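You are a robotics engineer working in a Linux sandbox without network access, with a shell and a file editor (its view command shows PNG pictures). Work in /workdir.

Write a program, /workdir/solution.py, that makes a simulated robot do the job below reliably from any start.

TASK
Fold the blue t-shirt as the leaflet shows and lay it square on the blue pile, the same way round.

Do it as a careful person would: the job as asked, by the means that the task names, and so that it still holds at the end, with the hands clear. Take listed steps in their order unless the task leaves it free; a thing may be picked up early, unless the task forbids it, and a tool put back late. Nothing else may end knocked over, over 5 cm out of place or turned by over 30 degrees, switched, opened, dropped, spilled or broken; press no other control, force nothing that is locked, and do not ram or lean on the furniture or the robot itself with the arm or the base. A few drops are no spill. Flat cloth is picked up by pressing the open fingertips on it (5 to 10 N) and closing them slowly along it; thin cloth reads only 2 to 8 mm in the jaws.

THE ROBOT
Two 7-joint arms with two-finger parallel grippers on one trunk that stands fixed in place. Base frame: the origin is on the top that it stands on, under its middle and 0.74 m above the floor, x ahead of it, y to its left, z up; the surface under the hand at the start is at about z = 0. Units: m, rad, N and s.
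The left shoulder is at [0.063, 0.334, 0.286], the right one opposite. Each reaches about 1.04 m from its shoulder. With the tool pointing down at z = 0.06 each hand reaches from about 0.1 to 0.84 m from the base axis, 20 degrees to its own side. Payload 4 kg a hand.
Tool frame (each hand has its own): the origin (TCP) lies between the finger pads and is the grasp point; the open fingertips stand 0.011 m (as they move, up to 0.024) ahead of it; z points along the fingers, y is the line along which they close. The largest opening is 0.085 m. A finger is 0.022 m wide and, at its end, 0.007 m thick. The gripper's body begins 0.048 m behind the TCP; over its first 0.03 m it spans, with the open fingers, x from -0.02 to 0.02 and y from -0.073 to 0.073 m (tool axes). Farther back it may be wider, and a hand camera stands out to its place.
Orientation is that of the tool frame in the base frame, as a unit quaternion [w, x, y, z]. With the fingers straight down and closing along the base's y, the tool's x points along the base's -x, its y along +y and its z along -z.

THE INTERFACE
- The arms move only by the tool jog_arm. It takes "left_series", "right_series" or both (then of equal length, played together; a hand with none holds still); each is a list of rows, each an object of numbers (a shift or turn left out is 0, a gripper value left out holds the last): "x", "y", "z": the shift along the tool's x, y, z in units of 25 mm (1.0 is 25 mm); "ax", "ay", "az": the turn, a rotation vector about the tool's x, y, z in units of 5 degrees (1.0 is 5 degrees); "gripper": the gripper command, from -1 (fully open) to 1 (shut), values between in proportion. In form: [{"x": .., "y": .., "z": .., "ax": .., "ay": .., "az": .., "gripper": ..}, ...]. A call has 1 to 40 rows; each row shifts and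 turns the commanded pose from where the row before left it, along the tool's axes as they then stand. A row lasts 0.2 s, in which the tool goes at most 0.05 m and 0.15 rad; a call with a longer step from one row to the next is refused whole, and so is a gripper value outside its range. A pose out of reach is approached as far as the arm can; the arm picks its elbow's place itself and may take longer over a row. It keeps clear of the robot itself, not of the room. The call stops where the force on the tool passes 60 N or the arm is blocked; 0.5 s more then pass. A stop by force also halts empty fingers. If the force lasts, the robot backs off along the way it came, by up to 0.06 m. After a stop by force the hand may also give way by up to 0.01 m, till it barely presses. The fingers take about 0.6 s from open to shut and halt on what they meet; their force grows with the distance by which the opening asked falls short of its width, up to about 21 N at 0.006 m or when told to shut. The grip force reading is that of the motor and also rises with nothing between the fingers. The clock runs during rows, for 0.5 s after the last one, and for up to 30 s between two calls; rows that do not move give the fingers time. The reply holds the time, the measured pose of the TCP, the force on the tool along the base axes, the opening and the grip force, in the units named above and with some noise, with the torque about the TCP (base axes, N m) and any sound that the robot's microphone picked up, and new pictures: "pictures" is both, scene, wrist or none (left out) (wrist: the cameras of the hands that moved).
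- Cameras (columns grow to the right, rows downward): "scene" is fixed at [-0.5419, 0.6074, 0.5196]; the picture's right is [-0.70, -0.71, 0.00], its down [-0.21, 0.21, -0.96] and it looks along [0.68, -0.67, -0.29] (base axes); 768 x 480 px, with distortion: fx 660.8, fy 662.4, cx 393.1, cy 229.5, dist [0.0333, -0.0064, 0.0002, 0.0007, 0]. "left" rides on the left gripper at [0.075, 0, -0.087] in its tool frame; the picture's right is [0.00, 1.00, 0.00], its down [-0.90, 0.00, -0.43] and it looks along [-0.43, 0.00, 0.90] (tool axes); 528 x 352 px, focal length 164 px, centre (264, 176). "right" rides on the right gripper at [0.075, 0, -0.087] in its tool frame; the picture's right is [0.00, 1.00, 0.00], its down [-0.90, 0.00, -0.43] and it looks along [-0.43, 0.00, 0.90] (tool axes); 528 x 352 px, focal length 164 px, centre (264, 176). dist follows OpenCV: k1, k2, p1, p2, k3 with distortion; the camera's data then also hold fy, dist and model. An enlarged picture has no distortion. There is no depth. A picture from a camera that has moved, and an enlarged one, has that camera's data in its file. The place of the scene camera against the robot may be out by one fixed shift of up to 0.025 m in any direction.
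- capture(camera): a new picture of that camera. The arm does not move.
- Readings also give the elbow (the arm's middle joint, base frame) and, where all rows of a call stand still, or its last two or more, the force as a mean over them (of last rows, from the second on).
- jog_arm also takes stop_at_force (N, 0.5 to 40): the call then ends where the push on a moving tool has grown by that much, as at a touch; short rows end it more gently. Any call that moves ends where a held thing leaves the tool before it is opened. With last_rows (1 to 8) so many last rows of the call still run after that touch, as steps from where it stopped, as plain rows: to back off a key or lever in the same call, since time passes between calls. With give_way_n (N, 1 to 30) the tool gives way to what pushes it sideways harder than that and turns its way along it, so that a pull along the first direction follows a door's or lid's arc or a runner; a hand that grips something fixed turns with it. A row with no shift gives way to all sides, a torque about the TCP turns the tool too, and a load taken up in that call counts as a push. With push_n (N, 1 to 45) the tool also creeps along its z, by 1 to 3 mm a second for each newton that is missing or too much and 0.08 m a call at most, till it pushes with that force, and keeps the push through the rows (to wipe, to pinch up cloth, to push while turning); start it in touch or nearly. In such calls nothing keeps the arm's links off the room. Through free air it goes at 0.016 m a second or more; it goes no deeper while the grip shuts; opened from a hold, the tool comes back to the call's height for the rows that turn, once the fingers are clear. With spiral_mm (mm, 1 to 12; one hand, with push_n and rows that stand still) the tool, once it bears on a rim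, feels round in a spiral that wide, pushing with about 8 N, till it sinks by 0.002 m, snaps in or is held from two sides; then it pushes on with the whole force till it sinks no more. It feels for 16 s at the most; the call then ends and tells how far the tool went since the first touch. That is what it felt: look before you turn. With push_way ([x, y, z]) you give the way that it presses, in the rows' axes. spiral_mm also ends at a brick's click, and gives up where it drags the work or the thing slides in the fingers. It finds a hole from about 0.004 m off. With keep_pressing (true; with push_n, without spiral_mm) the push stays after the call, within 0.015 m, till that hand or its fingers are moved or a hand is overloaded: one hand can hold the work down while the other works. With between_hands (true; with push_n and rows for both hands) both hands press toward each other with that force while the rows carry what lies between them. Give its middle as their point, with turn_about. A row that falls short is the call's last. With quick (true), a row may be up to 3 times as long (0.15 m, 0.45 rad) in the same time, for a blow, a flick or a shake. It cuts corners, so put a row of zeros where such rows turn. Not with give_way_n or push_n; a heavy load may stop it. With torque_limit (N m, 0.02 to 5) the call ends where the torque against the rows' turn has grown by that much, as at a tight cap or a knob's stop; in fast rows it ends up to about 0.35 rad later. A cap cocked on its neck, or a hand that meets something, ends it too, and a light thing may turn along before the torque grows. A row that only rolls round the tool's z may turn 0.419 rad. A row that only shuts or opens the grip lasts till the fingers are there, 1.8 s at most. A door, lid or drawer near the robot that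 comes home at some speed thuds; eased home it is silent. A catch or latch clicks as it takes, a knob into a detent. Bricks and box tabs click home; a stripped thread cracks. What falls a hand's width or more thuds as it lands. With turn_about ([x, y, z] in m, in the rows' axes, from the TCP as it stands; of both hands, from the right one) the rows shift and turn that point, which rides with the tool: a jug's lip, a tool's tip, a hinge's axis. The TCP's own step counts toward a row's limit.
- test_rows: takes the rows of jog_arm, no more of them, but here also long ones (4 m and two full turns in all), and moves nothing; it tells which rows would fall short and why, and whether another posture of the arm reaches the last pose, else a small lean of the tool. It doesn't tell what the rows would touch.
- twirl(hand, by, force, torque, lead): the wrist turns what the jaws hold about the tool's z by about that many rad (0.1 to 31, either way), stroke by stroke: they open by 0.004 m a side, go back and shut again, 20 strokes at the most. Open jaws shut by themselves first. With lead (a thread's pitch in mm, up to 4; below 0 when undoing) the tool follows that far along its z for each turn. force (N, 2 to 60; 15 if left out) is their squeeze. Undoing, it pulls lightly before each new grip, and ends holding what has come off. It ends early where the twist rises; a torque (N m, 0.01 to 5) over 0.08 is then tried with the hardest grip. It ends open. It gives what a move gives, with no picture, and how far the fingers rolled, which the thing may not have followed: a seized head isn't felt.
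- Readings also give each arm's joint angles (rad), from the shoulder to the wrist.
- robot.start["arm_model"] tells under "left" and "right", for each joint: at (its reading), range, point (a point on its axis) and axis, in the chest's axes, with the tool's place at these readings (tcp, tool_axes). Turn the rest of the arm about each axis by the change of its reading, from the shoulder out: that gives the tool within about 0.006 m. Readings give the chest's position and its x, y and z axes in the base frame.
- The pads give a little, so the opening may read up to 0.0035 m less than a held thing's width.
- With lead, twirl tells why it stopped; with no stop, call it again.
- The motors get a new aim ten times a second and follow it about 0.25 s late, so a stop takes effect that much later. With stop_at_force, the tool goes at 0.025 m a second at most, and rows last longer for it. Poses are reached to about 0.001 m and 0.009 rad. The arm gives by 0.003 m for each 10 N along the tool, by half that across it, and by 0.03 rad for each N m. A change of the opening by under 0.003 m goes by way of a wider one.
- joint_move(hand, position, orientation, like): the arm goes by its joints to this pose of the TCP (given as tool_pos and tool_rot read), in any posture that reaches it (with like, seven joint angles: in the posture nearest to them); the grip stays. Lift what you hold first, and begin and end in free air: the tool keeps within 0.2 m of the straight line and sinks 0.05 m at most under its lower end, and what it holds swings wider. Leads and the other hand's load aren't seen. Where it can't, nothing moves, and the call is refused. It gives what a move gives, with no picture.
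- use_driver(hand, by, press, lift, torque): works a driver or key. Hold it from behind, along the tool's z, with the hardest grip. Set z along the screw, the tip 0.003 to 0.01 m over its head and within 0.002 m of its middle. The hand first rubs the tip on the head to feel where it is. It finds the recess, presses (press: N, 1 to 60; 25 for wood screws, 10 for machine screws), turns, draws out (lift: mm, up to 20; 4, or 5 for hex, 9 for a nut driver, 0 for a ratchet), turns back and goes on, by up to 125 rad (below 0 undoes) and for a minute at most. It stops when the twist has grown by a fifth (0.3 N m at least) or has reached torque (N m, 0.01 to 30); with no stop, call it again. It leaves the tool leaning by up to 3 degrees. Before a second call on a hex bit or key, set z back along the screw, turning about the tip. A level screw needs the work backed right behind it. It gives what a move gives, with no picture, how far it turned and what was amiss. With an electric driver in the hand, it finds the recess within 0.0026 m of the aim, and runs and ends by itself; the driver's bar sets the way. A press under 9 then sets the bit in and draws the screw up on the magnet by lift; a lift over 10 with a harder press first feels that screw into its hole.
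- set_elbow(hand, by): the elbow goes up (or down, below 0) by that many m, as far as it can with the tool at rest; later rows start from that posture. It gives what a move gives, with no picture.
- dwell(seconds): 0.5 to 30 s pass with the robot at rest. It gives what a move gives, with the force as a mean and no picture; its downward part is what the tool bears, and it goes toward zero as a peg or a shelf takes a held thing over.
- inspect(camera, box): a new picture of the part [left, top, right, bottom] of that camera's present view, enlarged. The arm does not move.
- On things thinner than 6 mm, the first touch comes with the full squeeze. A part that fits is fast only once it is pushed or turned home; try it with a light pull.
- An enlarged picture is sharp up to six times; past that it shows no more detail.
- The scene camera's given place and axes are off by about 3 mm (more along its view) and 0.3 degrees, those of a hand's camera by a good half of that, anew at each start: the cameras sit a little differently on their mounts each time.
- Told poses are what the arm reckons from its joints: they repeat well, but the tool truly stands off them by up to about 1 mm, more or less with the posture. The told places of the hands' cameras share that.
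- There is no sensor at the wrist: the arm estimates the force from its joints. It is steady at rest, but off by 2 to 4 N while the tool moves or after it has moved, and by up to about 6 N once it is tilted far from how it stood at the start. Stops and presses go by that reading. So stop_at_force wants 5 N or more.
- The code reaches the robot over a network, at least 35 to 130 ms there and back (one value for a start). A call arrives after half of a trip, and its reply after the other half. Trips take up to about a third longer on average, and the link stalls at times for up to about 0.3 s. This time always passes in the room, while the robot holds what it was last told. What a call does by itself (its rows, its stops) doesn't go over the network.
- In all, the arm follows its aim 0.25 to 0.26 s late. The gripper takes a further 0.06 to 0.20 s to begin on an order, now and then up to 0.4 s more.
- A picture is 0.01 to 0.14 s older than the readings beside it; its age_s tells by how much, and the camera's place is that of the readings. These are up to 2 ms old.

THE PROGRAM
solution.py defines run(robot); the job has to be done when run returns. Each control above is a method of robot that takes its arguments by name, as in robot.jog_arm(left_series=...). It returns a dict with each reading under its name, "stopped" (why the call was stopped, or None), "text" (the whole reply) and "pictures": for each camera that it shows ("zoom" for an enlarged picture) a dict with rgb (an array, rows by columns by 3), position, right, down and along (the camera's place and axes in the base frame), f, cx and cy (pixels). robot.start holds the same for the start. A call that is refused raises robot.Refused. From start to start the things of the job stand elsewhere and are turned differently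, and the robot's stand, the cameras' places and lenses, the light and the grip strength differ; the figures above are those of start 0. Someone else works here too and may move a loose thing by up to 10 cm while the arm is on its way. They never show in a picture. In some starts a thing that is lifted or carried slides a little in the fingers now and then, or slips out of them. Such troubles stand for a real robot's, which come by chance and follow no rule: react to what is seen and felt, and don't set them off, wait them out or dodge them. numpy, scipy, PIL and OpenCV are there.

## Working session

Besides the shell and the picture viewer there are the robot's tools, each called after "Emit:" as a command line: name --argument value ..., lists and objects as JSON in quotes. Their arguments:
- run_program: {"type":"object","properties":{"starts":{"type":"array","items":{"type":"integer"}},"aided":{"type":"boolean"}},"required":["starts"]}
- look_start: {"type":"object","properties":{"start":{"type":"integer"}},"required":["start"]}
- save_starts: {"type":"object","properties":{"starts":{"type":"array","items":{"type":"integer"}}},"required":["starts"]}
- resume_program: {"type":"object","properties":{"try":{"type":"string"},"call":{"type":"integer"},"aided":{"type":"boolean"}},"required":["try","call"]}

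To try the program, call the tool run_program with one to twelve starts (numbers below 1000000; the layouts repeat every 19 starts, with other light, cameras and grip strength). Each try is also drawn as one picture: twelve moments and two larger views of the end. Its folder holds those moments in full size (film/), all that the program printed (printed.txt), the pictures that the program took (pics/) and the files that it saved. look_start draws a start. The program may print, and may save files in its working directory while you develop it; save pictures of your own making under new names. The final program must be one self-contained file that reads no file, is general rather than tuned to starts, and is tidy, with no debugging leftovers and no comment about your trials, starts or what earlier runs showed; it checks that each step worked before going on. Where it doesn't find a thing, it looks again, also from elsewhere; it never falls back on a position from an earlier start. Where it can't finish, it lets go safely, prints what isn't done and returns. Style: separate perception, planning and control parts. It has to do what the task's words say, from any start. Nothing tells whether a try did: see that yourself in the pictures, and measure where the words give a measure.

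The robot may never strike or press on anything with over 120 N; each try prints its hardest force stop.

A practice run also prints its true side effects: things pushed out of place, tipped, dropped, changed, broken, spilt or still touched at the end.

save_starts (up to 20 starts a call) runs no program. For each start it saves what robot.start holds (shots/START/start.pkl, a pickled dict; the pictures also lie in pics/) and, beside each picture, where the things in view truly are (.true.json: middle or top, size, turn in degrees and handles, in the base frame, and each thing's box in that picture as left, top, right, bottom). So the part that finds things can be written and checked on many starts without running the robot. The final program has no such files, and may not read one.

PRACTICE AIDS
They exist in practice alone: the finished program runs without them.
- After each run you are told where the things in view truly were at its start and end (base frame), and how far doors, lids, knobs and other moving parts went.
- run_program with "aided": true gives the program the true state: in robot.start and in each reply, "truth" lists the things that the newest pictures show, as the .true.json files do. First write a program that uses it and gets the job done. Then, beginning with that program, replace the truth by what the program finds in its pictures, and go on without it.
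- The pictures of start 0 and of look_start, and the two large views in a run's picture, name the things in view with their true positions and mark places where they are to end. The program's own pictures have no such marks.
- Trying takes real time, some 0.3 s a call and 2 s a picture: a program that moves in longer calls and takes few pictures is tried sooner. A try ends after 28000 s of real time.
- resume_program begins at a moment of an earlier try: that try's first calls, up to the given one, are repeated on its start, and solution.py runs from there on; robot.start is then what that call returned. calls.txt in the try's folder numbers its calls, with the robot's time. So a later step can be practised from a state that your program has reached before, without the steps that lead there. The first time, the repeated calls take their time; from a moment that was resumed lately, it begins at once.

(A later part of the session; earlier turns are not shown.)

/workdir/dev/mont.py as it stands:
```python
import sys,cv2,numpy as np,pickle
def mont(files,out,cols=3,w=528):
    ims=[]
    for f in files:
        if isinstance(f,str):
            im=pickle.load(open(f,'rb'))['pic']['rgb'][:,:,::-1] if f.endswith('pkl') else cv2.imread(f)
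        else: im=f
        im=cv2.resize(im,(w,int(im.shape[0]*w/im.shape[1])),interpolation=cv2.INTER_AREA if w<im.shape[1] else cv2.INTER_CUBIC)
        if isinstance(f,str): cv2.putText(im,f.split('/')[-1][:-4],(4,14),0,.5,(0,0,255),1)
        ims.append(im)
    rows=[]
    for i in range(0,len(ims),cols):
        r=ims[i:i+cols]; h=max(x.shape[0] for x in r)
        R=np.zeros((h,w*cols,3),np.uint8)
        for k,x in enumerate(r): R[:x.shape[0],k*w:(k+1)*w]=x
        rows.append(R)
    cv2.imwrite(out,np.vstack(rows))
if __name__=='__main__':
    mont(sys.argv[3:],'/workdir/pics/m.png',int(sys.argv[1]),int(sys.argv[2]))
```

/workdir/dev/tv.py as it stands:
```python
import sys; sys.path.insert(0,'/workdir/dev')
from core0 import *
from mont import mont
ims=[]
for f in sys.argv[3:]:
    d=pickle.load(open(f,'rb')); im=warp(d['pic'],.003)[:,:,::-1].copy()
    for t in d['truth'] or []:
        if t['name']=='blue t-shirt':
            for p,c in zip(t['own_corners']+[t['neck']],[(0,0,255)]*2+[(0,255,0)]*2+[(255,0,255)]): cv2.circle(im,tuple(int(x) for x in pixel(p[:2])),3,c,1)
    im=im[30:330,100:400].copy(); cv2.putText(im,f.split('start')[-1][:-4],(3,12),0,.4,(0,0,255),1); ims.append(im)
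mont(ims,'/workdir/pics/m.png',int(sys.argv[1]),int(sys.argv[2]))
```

```bash
cd /workdir; cat dev/core0.py; cat dev/ex.py; cat dev/kin.py; cat dev/show.sh
```

```text
import math, time, pickle, os
import numpy as np, cv2
from scipy import ndimage
from scipy.spatial.transform import Rotation
D=math.radians
UP=np.array([0,0,1.])
HANDS=('left','right')
OTHER={'left':'right','right':'left'}
T0=time.time()
def log(*a):
    with open('log.txt','a') as f: f.write(' '.join(str(np.round(x,4).tolist()) if isinstance(x,(np.ndarray,float)) else str(x) for x in a)+'\n')
def turn(v): return cv2.Rodrigues(np.asarray(v,float))[0]
def turn_of(R): return Rotation.from_matrix(R).as_rotvec()
def unit(v): return np.asarray(v,float)/max(np.linalg.norm(v),1e-9)
def heading(a): return np.array([math.cos(a),math.sin(a)])
def bearing(v): return math.atan2(v[1],v[0])
def wrap(a,period=2*math.pi): return (a+period/2)%period-period/2
def perp(v): return np.array([-v[1],v[0]])
def at(xy,z): return np.array([xy[0],xy[1],z],float)
def tip_ahead(gap):
    s=-.103+gap/.1143
    return .024-.05715*(.9947-math.sqrt(1-s*s))
BASE={'left':np.array([.06,.33]),'right':np.array([.06,-.33])}
def down(yaw): return turn(UP*yaw)@np.diag([1.,-1,-1])
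def lean(R,v):
    return turn([v[1],-v[0],0])@R
def reach_ok(h,p,z):
    w=p-.3095*z-at(BASE[h],.2858); d=np.linalg.norm(w)
    if not .255<d<.715: return False
    q4=math.acos((d*d-.4208**2-.3143**2)/(2*.4208*.3143))
    a=math.atan2(math.hypot(*w[:2]),w[2])-math.asin(.3143*math.sin(q4)/d)+q4
    return at(unit(w[:2])*math.sin(a),math.cos(a))@z>math.cos(1.93)
def easy(h,p,yaw):
    out=unit(p[:2]-BASE[h])
    for t in sorted(range(-40,100,4),key=abs):
        R=lean(down(yaw),out*D(t))
        if reach_ok(h,p,R[:,2]): return R
    return down(yaw)
def project(pic,P):
    d=np.asarray(P,float)-pic['position']
    z=np.maximum(d@pic['along'],1e-4)
    return np.stack([pic['cx']+pic['f']*(d@pic['right'])/z,pic['cy']+pic['f']*(d@pic['down'])/z],-1)
RES=.002; X0,X1,Y0,Y1=-.1,.7,-.5,.5
def warp(pic,z=0.):
    X,Y=np.meshgrid(np.arange(X1,X0,-RES),np.arange(Y1,Y0,-RES),indexing='ij')
    uv=project(pic,np.stack([X,Y,X*0+z],-1)).astype(np.float32)-.5
    return cv2.remap(pic['rgb'],uv[...,0],uv[...,1],cv2.INTER_LINEAR)
def world(px): px=np.asarray(px,float); return np.stack([X1-px[...,1]*RES,Y1-px[...,0]*RES],-1)
def pixel(p): p=np.asarray(p,float); return np.stack([(Y1-p[...,1])/RES,(X1-p[...,0])/RES],-1)
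def cloth(rgb):
    r,g,b=np.moveaxis(rgb.astype(np.float32),-1,0)
    return ((b-r)/(b+r+12)>.2)|((r-b)/(b+r+12)>.33)
def outline(pic,near=(.25,-.05)):
    m=cloth(warp(pic,.003)).astype(np.uint8)
    m=cv2.morphologyEx(m,cv2.MORPH_CLOSE,np.ones((3,3),np.uint8))
    cs=[c for c in cv2.findContours(m,cv2.RETR_EXTERNAL,cv2.CHAIN_APPROX_NONE)[0] if cv2.contourArea(c)*RES**2>.006]
    c=min(cs,key=lambda c:np.linalg.norm(world(c[:,0]).mean(0)-near))
    return world(c[:,0])
class Bot:
    def __init__(s,robot):
        s.r=robot; s.last=robot.start; s.n=0
        if 'left_tool_pos' not in s.last: s.last=robot.dwell(seconds=.5)
        s.cmd={h:s.pose(h) for h in HANDS}
        s.gap={h:s.last[h+'_finger_gap'] for h in HANDS}
    def pose(s,h):
        return np.array(s.last[h+'_tool_pos']),Rotation.from_quat(np.roll(s.last[h+'_tool_rot'],-1)).as_matrix()
    def note(s,rep,tag=''):
        s.last=l=rep
        log(tag,'t=%.1f real=%.0f'%(l['clock'],time.time()-T0),*['%s p%s e%s F%s g%.1f'%(h[0],l[h+'_tool_pos'],np.round((s.pose(h)[0]-s.cmd[h][0])*1000,1).tolist(),l[h+'_wrist_force'],l[h+'_finger_gap']*1000) for h in HANDS])
        for line in rep.get('text','').split('\n'):
            if not line.startswith(('clock','left_','right_','chest','left joints','right joints','head pan')): log('   |',line)
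        return rep
    def move(s,paths,v=0.24,w=0.72,hold=0,tag='',**kw):
        rows={h:[] for h in paths}
        for i in range(len(next(iter(paths.values())))):
            n=1; tg={}
            for h in paths:
                wp=tuple(paths[h][i])+(None,None,None); p0,R0=s.cmd[h]
                p=p0 if wp[0] is None else np.array(wp[0],float); R=R0 if wp[1] is None else wp[1]
                if np.ndim(R)==0: R=easy(h,p,R)
                rv=turn_of(R0.T@R)
                n=max(n,math.ceil(np.linalg.norm(p-p0)/(v*.2)),math.ceil(np.linalg.norm(rv)/(w*.2)),wp[3] or 1)
                tg[h]=(p,R,rv,wp[2])
            for h in paths:
                p,R,rv,g=tg[h]; p0,Rk=s.cmd[h]
                for k in range(n):
                    row=dict(zip(('x','y','z','ax','ay','az'),map(float,(*(Rk.T@(p-p0)/n/.025),*(rv/n/D(5))))))
                    if g is not None: row['gripper']=float(np.clip(1-2*(s.gap[h]+(g-s.gap[h])*(k+1)/n)/.085,-1,1))
                    rows[h].append(row); Rk=Rk@turn(rv/n)
                s.cmd[h]=(p,R)
                if g is not None: s.gap[h]=g
        for h in rows: rows[h]+=[{'x':0.}]*hold
        for i in range(0,len(next(iter(rows.values()))),40):
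            rep=s.note(s.r.jog_arm(**{h+'_series':rows[h][i:i+40] for h in rows},**kw),tag)
            if rep['stopped']: break
        for h in rows:
            if rep['stopped'] or 'push_n' in kw or np.linalg.norm(s.pose(h)[0]-s.cmd[h][0])>.012: s.cmd[h]=s.pose(h)
        return rep
    def snap(s,cam,name='',box=None):
        rep=s.r.capture(camera=cam) if box is None else s.r.inspect(camera=cam,box=box)
        pic=next(iter(rep['pictures'].values()))
        s.n+=1
        s.truth=next((t for t in rep.get('truth') or [] if t['name']=='blue t-shirt'),None)
        pickle.dump(dict(pic=pic,truth=rep.get('truth'),last={k:v for k,v in s.last.items() if k!='pictures'}),open('%02d_%s_%s.pkl'%(s.n,name,cam[0]),'wb'))
        log('snap',s.n,name,cam,s.truth and (s.truth['own_corners'],s.truth['neck'],s.truth['lies_open'],s.truth['top_z']))
        return pic
    def yaw_near(s,h,xy,axis):
        az=bearing(xy-BASE[h]); return az+wrap(axis+math.pi/2-az,math.pi)
    def pinch(s,spots,gap=.035):
        yaw={h:s.yaw_near(h,*spots[h]) for h in spots}
        s.move({h:[(at(spots[h][0],.09),yaw[h],gap),(at(spots[h][0],.04),None,None,2),(at(spots[h][0],tip_ahead(gap)+.002),None)] for h in spots},tag='down')
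        s.move({h:[(None,None,None,2),(None,None,0,4)] for h in spots},push_n=7,tag='pinch')
        return yaw
START=int(os.getcwd().split('start')[-1].split('_')[0]) if 'start' in os.getcwd() else 0
K=(START//19)%12
PARK={'left':([.3,.22,.42],D(-30)),'right':([.3,-.3,.42],D(10))}
def tip(c,d,depth=.016):
    s=c@d; p=c[np.argmax(s)]
    near=c[np.linalg.norm(c-p,axis=1)<.035]
    inw=unit(unit(near.mean(0)-p)-.3*d)
    return p+inw*depth,inw
def pinch(b,spots,gap=.035,dz=.001,leans=None,n=4):
    Rs={};zs={};xy={}
    for h,(p,ax) in spots.items():
        yaw=b.yaw_near(h,p,ax); R=easy(h,at(p,.025),yaw)
        if R[2,2]>-.997: R=easy(h,at(p,.025),bearing(p-BASE[h])); log('forced axis',h)
        elif leans and reach_ok(h,at(p,.025),lean(down(yaw),leans[h])[:,2]): R=lean(down(yaw),leans[h])
        Rs[h]=R; zs[h]=-R[2,2]*tip_ahead(gap)+.011*abs(R[2,0])+dz; xy[h]=p-R[:2,2]*.02
    b.move({h:[(at(xy[h],.09),Rs[h],gap),(at(xy[h],zs[h]+.01),None,None,2),(at(xy[h],zs[h]),None,None,2)] for h in spots},tag='down')
    b.move({h:[(at(xy[h],zs[h]+.0005),None,0)] for h in spots},tag='pinch')
def release(b,hs,gap=.035):
    b.move({h:[(b.cmd[h][0]+UP*.0005,None,gap,2),(b.cmd[h][0]+UP*.003,None,None,2),(b.cmd[h][0]-b.cmd[h][1][:,2]*.04+UP*.03,None,None,2)] for h in hs},tag='release')
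def look(b,name):
    b.move({'left':[([.33,0,.44],D(-3))],'right':[PARK['right']]},tag='look')
    pic=b.snap('left',name,[90,0,438,232]); t=b.truth
    return pic,np.array(t['own_corners'])[:,:2],np.array(t['neck'])[:2]
def pair(b,c,span,z,Rs,tilt=0):
    out={}
    for h,sg in(('left',1),('right',-1)):
        p=at([c[0],c[1]+sg*span/2],z)
        for t in range(0,60,5):
            R=lean(Rs[h],np.array([D(t)*(1 if c[0]>.3 else -1),0]))
            if reach_ok(h,p,R[:,2]): break
        out[h]=(p,R)
    return out
def seq(*ws): return {h:[w[h] for w in ws] for h in HANDS}
def grip(b,spots,gap=.026,dz=.0015):
    Z={h:-R[2,2]*tip_ahead(gap)+.011*abs(R[2,0])+dz for h,(p,R) in spots.items()}
    b.move({h:[(at(p-R[:2,2]*.022,.08),R,gap),(at(p-R[:2,2]*.022,Z[h]+.01),None,None,1),(at(p-R[:2,2]*.022,Z[h]),None,None,2)] for h,(p,R) in spots.items()},tag='down')
    b.move({h:[(None,None,0)] for h in spots},tag='pinch')
def tipat(xy,z,R): return (at(xy,z)-R[:,2]*.024,R,None,1)
def letgo(b,hs,gap=.04):
    b.move({h:[(None,None,gap),(b.cmd[h][0]-b.cmd[h][1][:,2]*.04+UP*.005,None,None,2),(b.cmd[h][0]-b.cmd[h][1][:,2]*.05+UP*.04,None,None,1)] for h in hs},tag='release')
def zoom(b,h,P,r):
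    pic=b.r.capture(camera=h)['pictures'][h]; P=np.array(P); uv=project(pic,P); s=pic['f']*r/((P-pic['position'])@pic['along'])
    b.snap(h,'zoom',[int(max(0,uv[0]-1.5*s)),int(max(0,uv[1]-s)),int(min(528,uv[0]+1.5*s)),int(min(352,uv[1]+s))])
import sys; sys.path.insert(0,'/workdir/dev')
from lib0 import *
del print
st=pickle.load(open('/workdir/shots/0/start.pkl','rb'))
def rod(a,t):
    return cv2.Rodrigues(a*t)[0]
class Kin:
    def __init__(s,h,st=st):
        m=st['arm_model'][h]; c=np.array(st['chest position'])
        s.at=np.array(m['at']); s.lo,s.hi=np.array(m['range']).T
        s.pt=np.array(m['point'])+c; s.ax=np.array(m['axis']); s.ax/=np.linalg.norm(s.ax,axis=1)[:,None]
        s.tcp=np.array(m['tcp'])+c; s.R=np.array(m['tool_axes']).T
    def fk(s,q):
        R=np.eye(3);t=np.zeros(3);P=[];A=[]
        for i in range(7):
            P.append(R@s.pt[i]+t);A.append(R@s.ax[i])
            R=R@rod(s.ax[i],q[i]-s.at[i]); t=P[-1]-R@s.pt[i]
        return R@s.tcp+t,R@s.R,np.array(P),np.array(A)
    def ik(s,p,R,q,it=30):
        q=np.array(q,float)
        for _ in range(it):
            p0,R0,P,A=s.fk(q)
            e=np.r_[p-p0,.3*cv2.Rodrigues(R@R0.T)[0].ravel()]
            if np.linalg.norm(e)<3e-4: break
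            J=np.vstack([np.cross(A,p0-P).T,.3*A.T])
            for k in range(3):
                dq=J.T@np.linalg.solve(J@J.T+1e-4*np.eye(6),e)
                bad=(q+dq>s.hi)&(q>=s.hi-1e-6)|(q+dq<s.lo)&(q<=s.lo+1e-6)
                if not bad.any(): break
                J[:,bad]=0
            q=np.clip(q+dq*min(1,.3/np.abs(dq).max()),s.lo,s.hi)
        return q,np.linalg.norm(e)
    def path(s,wps,q=None):
        q=s.at if q is None else q
        for p,R in wps:
            p=np.array(p);p0,R0,_,_=s.fk(q);rv=Rot.from_matrix(R0.T@R).as_rotvec();w=0
            for t in np.linspace(0,1,25)[1:]:
                q,e=s.ik(p0+(p-p0)*t,R0@rod(rv,t),q);w=max(w,e)
            P=s.fk(q)[2]
            print(p,'worst %.3f end %.3f'%(w,e),q.round(2),'elbow',P[3].round(2),'wrist',P[5].round(2))
        return q
if __name__=='__main__':
    L=Kin('left');R=Kin('right')
    for k in(L,R):
        p,Rr,P,A=k.fk(np.zeros(7));print(p.round(4),Rr.round(2),P.round(4),A.round(2),sep='\n')
    L.path([([.22,-.05,.05],ori(0,0)),([.3,-.03,.6],ori(-55,-45)),([.3,-.03,.85],ori(-55,-80)),([.3,-.03,.85],ori(-55,-60)),([.3,-.03,.7],ori(-55,-30))])
    R.path([([.2,-.2,.6],ori(50,-60)),([.3,-.03,.6],ori(50,-60)),([.3,-.03,.6],ori(50,-90)),([.2,-.15,.6],ori(50,-90)),([.3,-.03,.3],ori(90,-90)),([.3,-.25,.3],ori(90,-90))])
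#!/bin/bash
# usage: show.sh topdown-glob [cols width]
cd /workdir; r=$(ls -d runs/* | tail -1); date; echo $r; grep -v -e '^look' -e '^ t=' -e '^release' $r/log.txt | sed 's/real=[0-9]* //' | cut -c1-200; tail -1 $r/calls.txt
python dev/mont.py 4 400 $r/*.pkl; cp pics/m.png pics/m1.png; python dev/tv.py ${2:-3} ${3:-600} $r/*$1*.pkl
```

```bash
cd /workdir; cat dev/lay.py dev/tv.py dev/mont.py dev/lib0.py; cat shots/0/pics/*scene*.true.json | head -80; ls shots/0 shots/0/pics runs/010_start30 runs/004_start0
```

```text
import json,glob,numpy as np,cv2,sys,math
sys.path.insert(0,'/workdir/dev')
from mont import mont
def things(s):
    T={}
    for f in glob.glob(f'/workdir/shots/{s}/pics/*.true.json'):
        for t in json.load(open(f))['things']:
            k=t['name']
            if k.startswith('folded') and t['centre'][2]<.045: continue
            T[k]=t
    return T
def rect(c,size,yaw):
    a=math.radians(yaw);e=np.array([math.cos(a),math.sin(a)]);f=np.array([-e[1],e[0]])
    return np.array([np.array(c[:2])+e*i*size[0]/2+f*j*size[1]/2 for i,j in((-1,-1),(1,-1),(1,1),(-1,1))])
if __name__=='__main__':
    ims=[]
    for s in range(19):
        T=things(s); im=np.full((330,400,3),255,np.uint8)
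        px=lambda p:np.stack([(.55-np.asarray(p)[...,1])/.0035,(.9-np.asarray(p)[...,0])/.0035],-1).astype(np.int32)
        for x in np.arange(-.2,1,.1):
            for y in np.arange(-.8,.7,.1): cv2.circle(im,tuple(map(int,px([x,y]))),1,(180,180,180),-1)
        for c in[(0,0),(.06,.33),(.06,-.33)]: cv2.circle(im,tuple(map(int,px(c))),14,(0,0,255),1)
        for k,t in T.items():
            if 'size' in t:
                r=rect(t['centre'],t['size'],t['yaw']); cv2.polylines(im,[px(r)],True,(255,0,0) if 'fold' in k else (0,0,0),1)
                if 'fold' in k: cv2.circle(im,tuple(map(int,px(r[2:].mean(0)))),4,(255,0,0),1)
                if k not in('leaflet','folded blue t-shirt'): print(s,k,t['centre'],t['size'])
            else: cv2.polylines(im,[px(np.array(t['corners'])[:,:2])],True,(255,100,0),1)
        w=[[.62,.5],[.62,-.9]] if s in(0,3,7,10,11) else [[.08,.55],[.9,-.27]]
        cv2.polylines(im,[px(np.array(w))],False,(0,120,0),1)
        cv2.putText(im,str(s),(5,25),0,.8,(0,0,255),2); cv2.rectangle(im,(0,0),(399,329),(0,0,0),1); ims.append(im)
    mont(ims,'/workdir/pics/m.png',5,400)
import sys; sys.path.insert(0,'/workdir/dev')
from core0 import *
from mont import mont
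ims=[]
for f in sys.argv[3:]:
    d=pickle.load(open(f,'rb')); im=warp(d['pic'],.003)[:,:,::-1].copy()
    for t in d['truth'] or []:
        if t['name']=='blue t-shirt':
            for p,c in zip(t['own_corners']+[t['neck']],[(0,0,255)]*2+[(0,255,0)]*2+[(255,0,255)]): cv2.circle(im,tuple(int(x) for x in pixel(p[:2])),3,c,1)
    im=im[30:330,100:400].copy(); cv2.putText(im,f.split('start')[-1][:-4],(3,12),0,.4,(0,0,255),1); ims.append(im)
mont(ims,'/workdir/pics/m.png',int(sys.argv[1]),int(sys.argv[2]))
import sys,cv2,numpy as np,pickle
def mont(files,out,cols=3,w=528):
    ims=[]
    for f in files:
        if isinstance(f,str):
            im=pickle.load(open(f,'rb'))['pic']['rgb'][:,:,::-1] if f.endswith('pkl') else cv2.imread(f)
        else: im=f
        im=cv2.resize(im,(w,int(im.shape[0]*w/im.shape[1])),interpolation=cv2.INTER_AREA if w<im.shape[1] else cv2.INTER_CUBIC)
        if isinstance(f,str): cv2.putText(im,f.split('/')[-1][:-4],(4,14),0,.5,(0,0,255),1)
        ims.append(im)
    rows=[]
    for i in range(0,len(ims),cols):
        r=ims[i:i+cols]; h=max(x.shape[0] for x in r)
        R=np.zeros((h,w*cols,3),np.uint8)
        for k,x in enumerate(r): R[:x.shape[0],k*w:(k+1)*w]=x
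        rows.append(R)
    cv2.imwrite(out,np.vstack(rows))
if __name__=='__main__':
    mont(sys.argv[3:],'/workdir/pics/m.png',int(sys.argv[1]),int(sys.argv[2]))
import math, time, pickle
import numpy as np, cv2
from scipy.spatial.transform import Rotation as Rot, Slerp

def qrot(q):
    return Rot.from_quat([q[1], q[2], q[3], q[0]]).as_matrix()
def Rz(a): return Rot.from_rotvec([0,0,a]).as_matrix()
def Ry(a): return Rot.from_rotvec([0,a,0]).as_matrix()
def Rx(a): return Rot.from_rotvec([a,0,0]).as_matrix()
DOWN=np.diag([-1.,1,-1])
D=math.radians
def ori(yaw=0,pitch=0,roll=0):
    return Rz(D(yaw))@DOWN@Ry(D(pitch))@Rx(D(roll))
class Bot:
    def __init__(s,robot):
        s.r=robot; s.last=robot.start; s.n=0; s.log=[]
        s.t0=time.time()
    def pose(s,h):
        return np.array(s.last[h+'_tool_pos']),qrot(s.last[h+'_tool_rot'])
    def note(s,rep,tag=''):
        if 'left_tool_pos' in rep: s.last=rep
        l=s.last
        print(tag,'t=%.1f real=%.1f'%(l['clock'],time.time()-s.t0),rep.get('stopped'),*[(l[h+'_tool_pos'],l[h+'_wrist_force'],l[h+'_finger_gap'],l[h+'_gripper_force']) for h in('left','right')])
        for line in rep.get('text','').split('\n'):
            if not line.startswith(('clock','left_','right_','chest','left joints','right joints')): print('   |',line)
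        print('     q',l['left_joint angles'],l['right_joint angles'])
        return rep
    def move(s,left=None,right=None,v=0.2,w=0.7,hold=0,tag='',**kw):
        paths={h:p for h,p in(('left',left),('right',right)) if p is not None}
        paths={h:(p if isinstance(p,list) else [p]) for h,p in paths.items()}
        cur={h:s.pose(h) for h in paths}; rows={h:[] for h in paths}
        for i in range(len(next(iter(paths.values())))):
            n=1; tg={}
            for h in paths:
                wp=tuple(paths[h][i])+(None,None,None)
                p=cur[h][0] if wp[0] is None else np.array(wp[0],float); R=cur[h][1] if wp[1] is None else wp[1]
                rv=Rot.from_matrix(cur[h][1].T@R).as_rotvec()
                n=max(n,math.ceil(np.linalg.norm(p-cur[h][0])/(v*.2)),math.ceil(np.linalg.norm(rv)/(w*.2)),wp[3] or 1)
                tg[h]=(p,R,rv,wp[2])
            for h in paths:
                p,R,rv,g=tg[h]; Rk=cur[h][1]
                for k in range(n):
                    d=Rk.T@(p-cur[h][0])/n/.025; a=rv/n/D(5)
                    row=dict(zip(('x','y','z','ax','ay','az'),map(float,(*d,*a))))
                    if g is not None: row['gripper']=float(np.clip(1-2*g/.085,-1,1))
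                    rows[h].append(row); Rk=Rk@Rot.from_rotvec(rv/n).as_matrix()
                cur[h]=(p,R)
        for h in rows: rows[h]+=[{'x':0.}]*hold
        N=len(next(iter(rows.values())))
        for i in range(0,N,40):
            rep=s.note(s.r.jog_arm(**{h+'_series':rows[h][i:i+40] for h in rows},**kw),tag)
            if rep['stopped']: break
        return rep
    def snap(s,cam,name=None,box=None):
        rep=s.r.capture(camera=cam) if box is None else s.r.inspect(camera=cam,box=box)
        pic=next(iter(rep['pictures'].values()))
        s.n+=1
        pickle.dump(dict(pic=pic,truth=rep.get('truth'),last={k:v for k,v in s.last.items() if k!='pictures'}),open('%02d_%s.pkl'%(s.n,name or cam),'wb'))
        print('snap',s.n,name,cam,pic['rgb'].shape,pic['f'],'real=%.1f'%(time.time()-s.t0),[(t['own_corners'],t['neck'],t['lies_open']) for t in rep.get('truth') or [] if t['name']=='blue t-shirt'])
        return pic
def aim(az,pitch=0,roll=0): return ori(az+180,pitch)@Rz(D(roll))
def shirt(b,cams=('scene','left','right')):
    for c in cams:
        for t in b.r.capture(camera=c).get('truth') or []:
            if t['name']=='blue t-shirt': return t
def print(*a):
    with open('log.txt','a') as f: f.write(' '.join(str(x) for x in a)+'\n')
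def hv(az): return np.array([math.cos(D(az)),math.sin(D(az)),0])
Z=np.array([0,0,1.])
{"time_s": 0.0, "things": [{"name": "blue t-shirt", "centre": [0.209, -0.053, 0.026], "corners": [[0.139, -0.125, 0.031], [0.299, -0.153, 0.007], [0.253, 0.053, 0.008], [0.101, -0.007, 0.005]], "top_z": 0.073, "own_corners": [[0.226, -0.061, 0.001], [0.197, -0.001, 0.001], [0.179, 0.037, 0.005], [0.268, -0.132, 0.001]], "lies_open": 0.24, "neck": [0.219, 0.062, 0.001], "box": [283, 293, 409, 379]}, {"name": "leaflet", "centre": [0.479, -0.477, 0.133], "size": [0.42, 0.193, 0.265], "yaw": -89.0, "tilt": 0, "foot_top_z": [0.0, 0.265], "box": [315, 127, 495, 282]}, {"name": "folded blue t-shirt", "centre": [0.135, -0.567, 0.052], "size": [0.189, 0.229, 0.021], "yaw": -64.0, "tilt": 0, "foot_top_z": [0.042, 0.062], "box": [551, 237, 614, 275]}, {"name": "folded blue t-shirt", "centre": [0.145, -0.568, 0.031], "size": [0.189, 0.229, 0.021], "yaw": -63.0, "tilt": 0, "foot_top_z": [0.018, 0.043], "box": [551, 270, 610, 284]}, {"name": "folded blue t-shirt", "centre": [0.138, -0.566, 0.01], "size": [0.189, 0.229, 0.021], "yaw": -66.0, "tilt": 0, "foot_top_z": [-0.002, 0.022], "box": [554, 269, 613, 296]}]}runs/004_start0:
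01_left.pkl
02_right.pkl
03_right.pkl
04_scene.pkl
calls.txt
film
film.png
pics
printed.txt
solution.py

runs/010_start30:
01_pinched_l.pkl
02_pinched_r.pkl
03_held_s.pkl
04_held_l.pkl
05_held_r.pkl
06_side1_l.pkl
07_pinched_l.pkl
08_pinched_r.pkl
09_held_s.pkl
10_held_l.pkl
11_held_r.pkl
12_side2_l.pkl
calls.txt
film
film.png
log.txt
pics
printed.txt
solution.py

shots/0:
pics
start.pkl

shots/0/pics:
000_left.json
000_left.png
000_left.true.json
000_right.json
000_right.png
000_right.true.json
000_scene.json
000_scene.png
000_scene.true.json
```

View /workdir/start0/pics/000_scene.png

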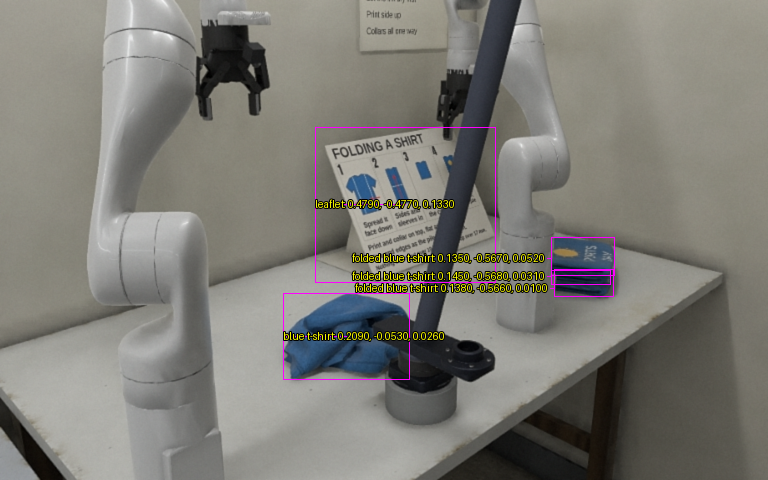

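```bash
cd /workdir; python dev/lay.py; cp pics/m.png pics/lay.png; ls runs/007_start30 runs/006_start0; sed -n '/^def run/,$p' runs/007_start30/solution.py; python dev/tv.py 6 330 runs/007_start{30,49,68,87}/*_l.pkl
```

```text
runs/006_start0:
01_heap_l.pkl
02_hang_s.pkl
03_strip_r.pkl
04_pinched_r.pkl
05_hang_s.pkl
06_strip_l.pkl
07_pinched_l.pkl
08_hang_s.pkl
09_strip_r.pkl
10_pinched_r.pkl
11_hang2_s.pkl
12_hang2_l.pkl
13_laid_l.pkl
calls.txt
film
film.png
log.txt
pics
printed.txt
solution.py

runs/007_start30:
01_heap_l.pkl
02_hang_s.pkl
03_strip_r.pkl
04_taut_s.pkl
05_taut_l.pkl
06_laid1_l.pkl
07_hang2_s.pkl
08_laid2_l.pkl
09_held_l.pkl
10_sleeve_s.pkl
11_held_l.pkl
12_side_l.pkl
13_held_r.pkl
14_sleeve_s.pkl
15_held_r.pkl
16_side_l.pkl
17_hem_l.pkl
18_packet_s.pkl
19_packet_l.pkl
20_turned_l.pkl
calls.txt
film
film.png
log.txt
pics
printed.txt
solution.py
def run(robot):
    b=Bot(robot)
    b.move({'left':[([.35,0,.42],D(-120)),([.26,.0,.46],D(-40))],'right':[([.36,-.5,.42],D(-100)),([.3,-.45,.46],D(0))]})
    c=outline(b.snap('left','heap'),(.2,-.1))
    m=c.mean(0); d=unit(c[np.argmax(np.linalg.norm(c-m,axis=1)+.3*c[:,0])]-m)
    p,inw=tip(c,d,.02)
    pinch(b,{'left':(p,bearing(perp(inw)))},.04,.003)
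    b.move({'left':[(at(p,.15),None),([.3,-.17,.52],D(-70))]},tag='lift',hold=2)
    b.snap('scene','hang')
    b.move({'left':[([.3,-.13,.47],D(-70)),([.3,.05,.36],D(-60)),([.3,.18,.27],D(-50))],'right':[(None,),([.28,-.3,.42],D(20)),([.25,-.16,.35],D(30))]},tag='strip',v=.2)
    c=outline(b.snap('right','strip'))
    p,inw=tip(c,np.array([0,-1.]))
    oc=np.array(b.truth['own_corners']); s=oc[2,:2]
    ps=c[np.argmin(np.linalg.norm(c-s,axis=1))]; log('far',p,'sleeve',s,ps)
    near=c[np.linalg.norm(c-ps,axis=1)<.035]; inw=unit(unit(near.mean(0)-ps)+[0,.7]); p=s+inw*.012
    pinch(b,{'right':(p,bearing(perp(inw)))})
    Rs={'left':down(D(-70)),'right':down(D(70))}
    b.move({'left':[([.3,.15,.33],None)],'right':[(at(p,.15),None)]})
    b.move(seq(pair(b,(.25,0),.36,.36,Rs)),tag='up')
    for sp in(.39,.41,.43):
        r=b.move(seq(pair(b,(.25,0),sp,.36,Rs)),tag='stretch%.2f'%sp)
        if r['right_wrist_force'][1]-r['left_wrist_force'][1]>9: break
    b.snap('scene','taut'); b.snap('left','taut')
    b.move(seq(pair(b,(.2,0),sp,.35,Rs),pair(b,(.32,0),sp,.26,Rs),pair(b,(.53,0),sp,.045,Rs)),tag='lay',v=.2)
    release(b,HANDS,.05)
    pic,oc,neck=look(b,'laid1')
    hem=oc[:2][np.argsort(-oc[:2,1])]; e=unit(hem[0]-hem[1]); f=-perp(e)
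    if f@(oc[2:].mean(0)-hem.mean(0))<0: f=-f
    if np.linalg.norm(hem[0]-hem[1])<.17: return
    pinch(b,{'left':(hem[0]+.016*(f-e),bearing(f+e)),'right':(hem[1]+.016*(f+e),bearing(f-e))})
    Rs={'left':down(D(-45)),'right':down(D(45))}; sp=.255
    b.move(seq(pair(b,(.3,0),sp,.25,Rs),pair(b,(.4,0),sp,.46,Rs),pair(b,(.54,0),sp,.48,Rs)),tag='up2',hold=2)
    b.snap('scene','hang2')
    b.move(seq(pair(b,(.4,0),sp,.36,Rs),pair(b,(.25,0),sp,.19,Rs),pair(b,(.14,0),sp,.05,Rs)),tag='lay2',v=.2)
    release(b,HANDS)
    pic,oc,neck=look(b,'laid2')
    if b.truth['lies_open']<.7: return
    o=oc[:2].mean(0); a=unit(neck-o); n=perp(a)
    across=K%2; rot=D([0,35,50][K//2%3]); two=K>=6
    def fold(pts,sg,half=.088):
        spots={h:(p,bearing(n if across else a)) for h,p in pts.items()}
        pinch(b,spots)
        path={}
        for h,p in pts.items():
            r=(p-o)@n*sg-half; c=p-n*sg*r; R=b.cmd[h][1]; path[h]=[]
            rr=rot if reach_ok(h,at(c-n*sg*r,.03),lean(R,n*sg*rot)[:,2]) else 0
            for t in np.linspace(0,1,7)[1:]:
                Rt=lean(R,n*sg*rr*t)
                path[h].append((at(c+n*sg*r*math.cos(t*math.pi),.003+.012*t+.75*r*math.sin(t*math.pi))-Rt[:,2]*.022,Rt))
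        b.move(path,tag='fold',v=.15); b.snap(h,'held')
        release(b,list(pts))
    for sg,h in((1,'left'),(-1,'right')):
        hem=max(oc[:2],key=lambda p:p@n*sg)-n*sg*(.022 if across else .012)+a*.03
        sl=max(oc[2:],key=lambda p:p@n*sg)-n*sg*.025
        if two: fold({OTHER[h]:sl,h:hem},sg)
        else:
            b.move({OTHER[h]:[PARK[OTHER[h]]]})
            fold({h:sl},sg); b.snap('scene','sleeve'); fold({h:hem},sg)
        pic,oc,_=look(b,'side')
    c=outline(pic); s0=((c-o)@a).min(); s1=((c-o)@a).max(); low=c[(c-o)@a<s0+.04]; w=(low-o)@n
    pts={'left':o+a*(s0+.026)+n*(w.max()-.022),'right':o+a*(s0+.026)+n*(w.min()+.022)}
    pinch(b,{h:(pts[h],bearing(a)) for h in HANDS},dz=.003,leans={'left':-n*D(6),'right':n*D(6)})
    r=(s1-s0)/2-.026; path={}
    for h in HANDS:
        R=b.cmd[h][1]
        path[h]=[(at(pts[h]+a*r*(1-math.cos(t*math.pi)),.003+.02*t+.75*r*math.sin(t*math.pi))-R[:,2]*.022,R) for t in np.linspace(0,1,9)[1:]]
    b.move(path,tag='hem',v=.2); release(b,HANDS)
    pic,oc,_=look(b,'hem')
    c=outline(pic); s=(c-o)@a; w=(c-o)@n; mid=(w.max()+w.min())/2; s1=s[abs(w-mid)<.01].max()
    b.move({'left':[PARK['left']]})
    v=K%3
    if v==0: pinch(b,{'right':(o+n*mid+a*(s1-.035),bearing(n))},.06,.002,n=6)
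    if v==1: pinch(b,{'right':(o+n*mid+a*(s1-.028),bearing(a))},.07,.0,n=6)
    if v==2: pinch(b,{'right':(o+n*mid+a*(s.min()+.018),bearing(a))},.05,.0,n=5)
    p=b.cmd['right'][0]; dr=-a if v<2 else a; q=p[:2]+dr*.1
    b.move({'right':[(at(p[:2]+dr*.02,.12),None),(at(q,.27),None),(at(q-dr*.03,.25),None)]},tag='turn',v=.15,hold=2)
    b.snap('scene','packet');b.snap('left','packet')
    b.move({'right':[(at(q+dr*.08,.17),None),(at(q+dr*.19,.045),None)]},tag='turn',v=.15)
    release(b,['right'],.06)
    look(b,'turned')
```

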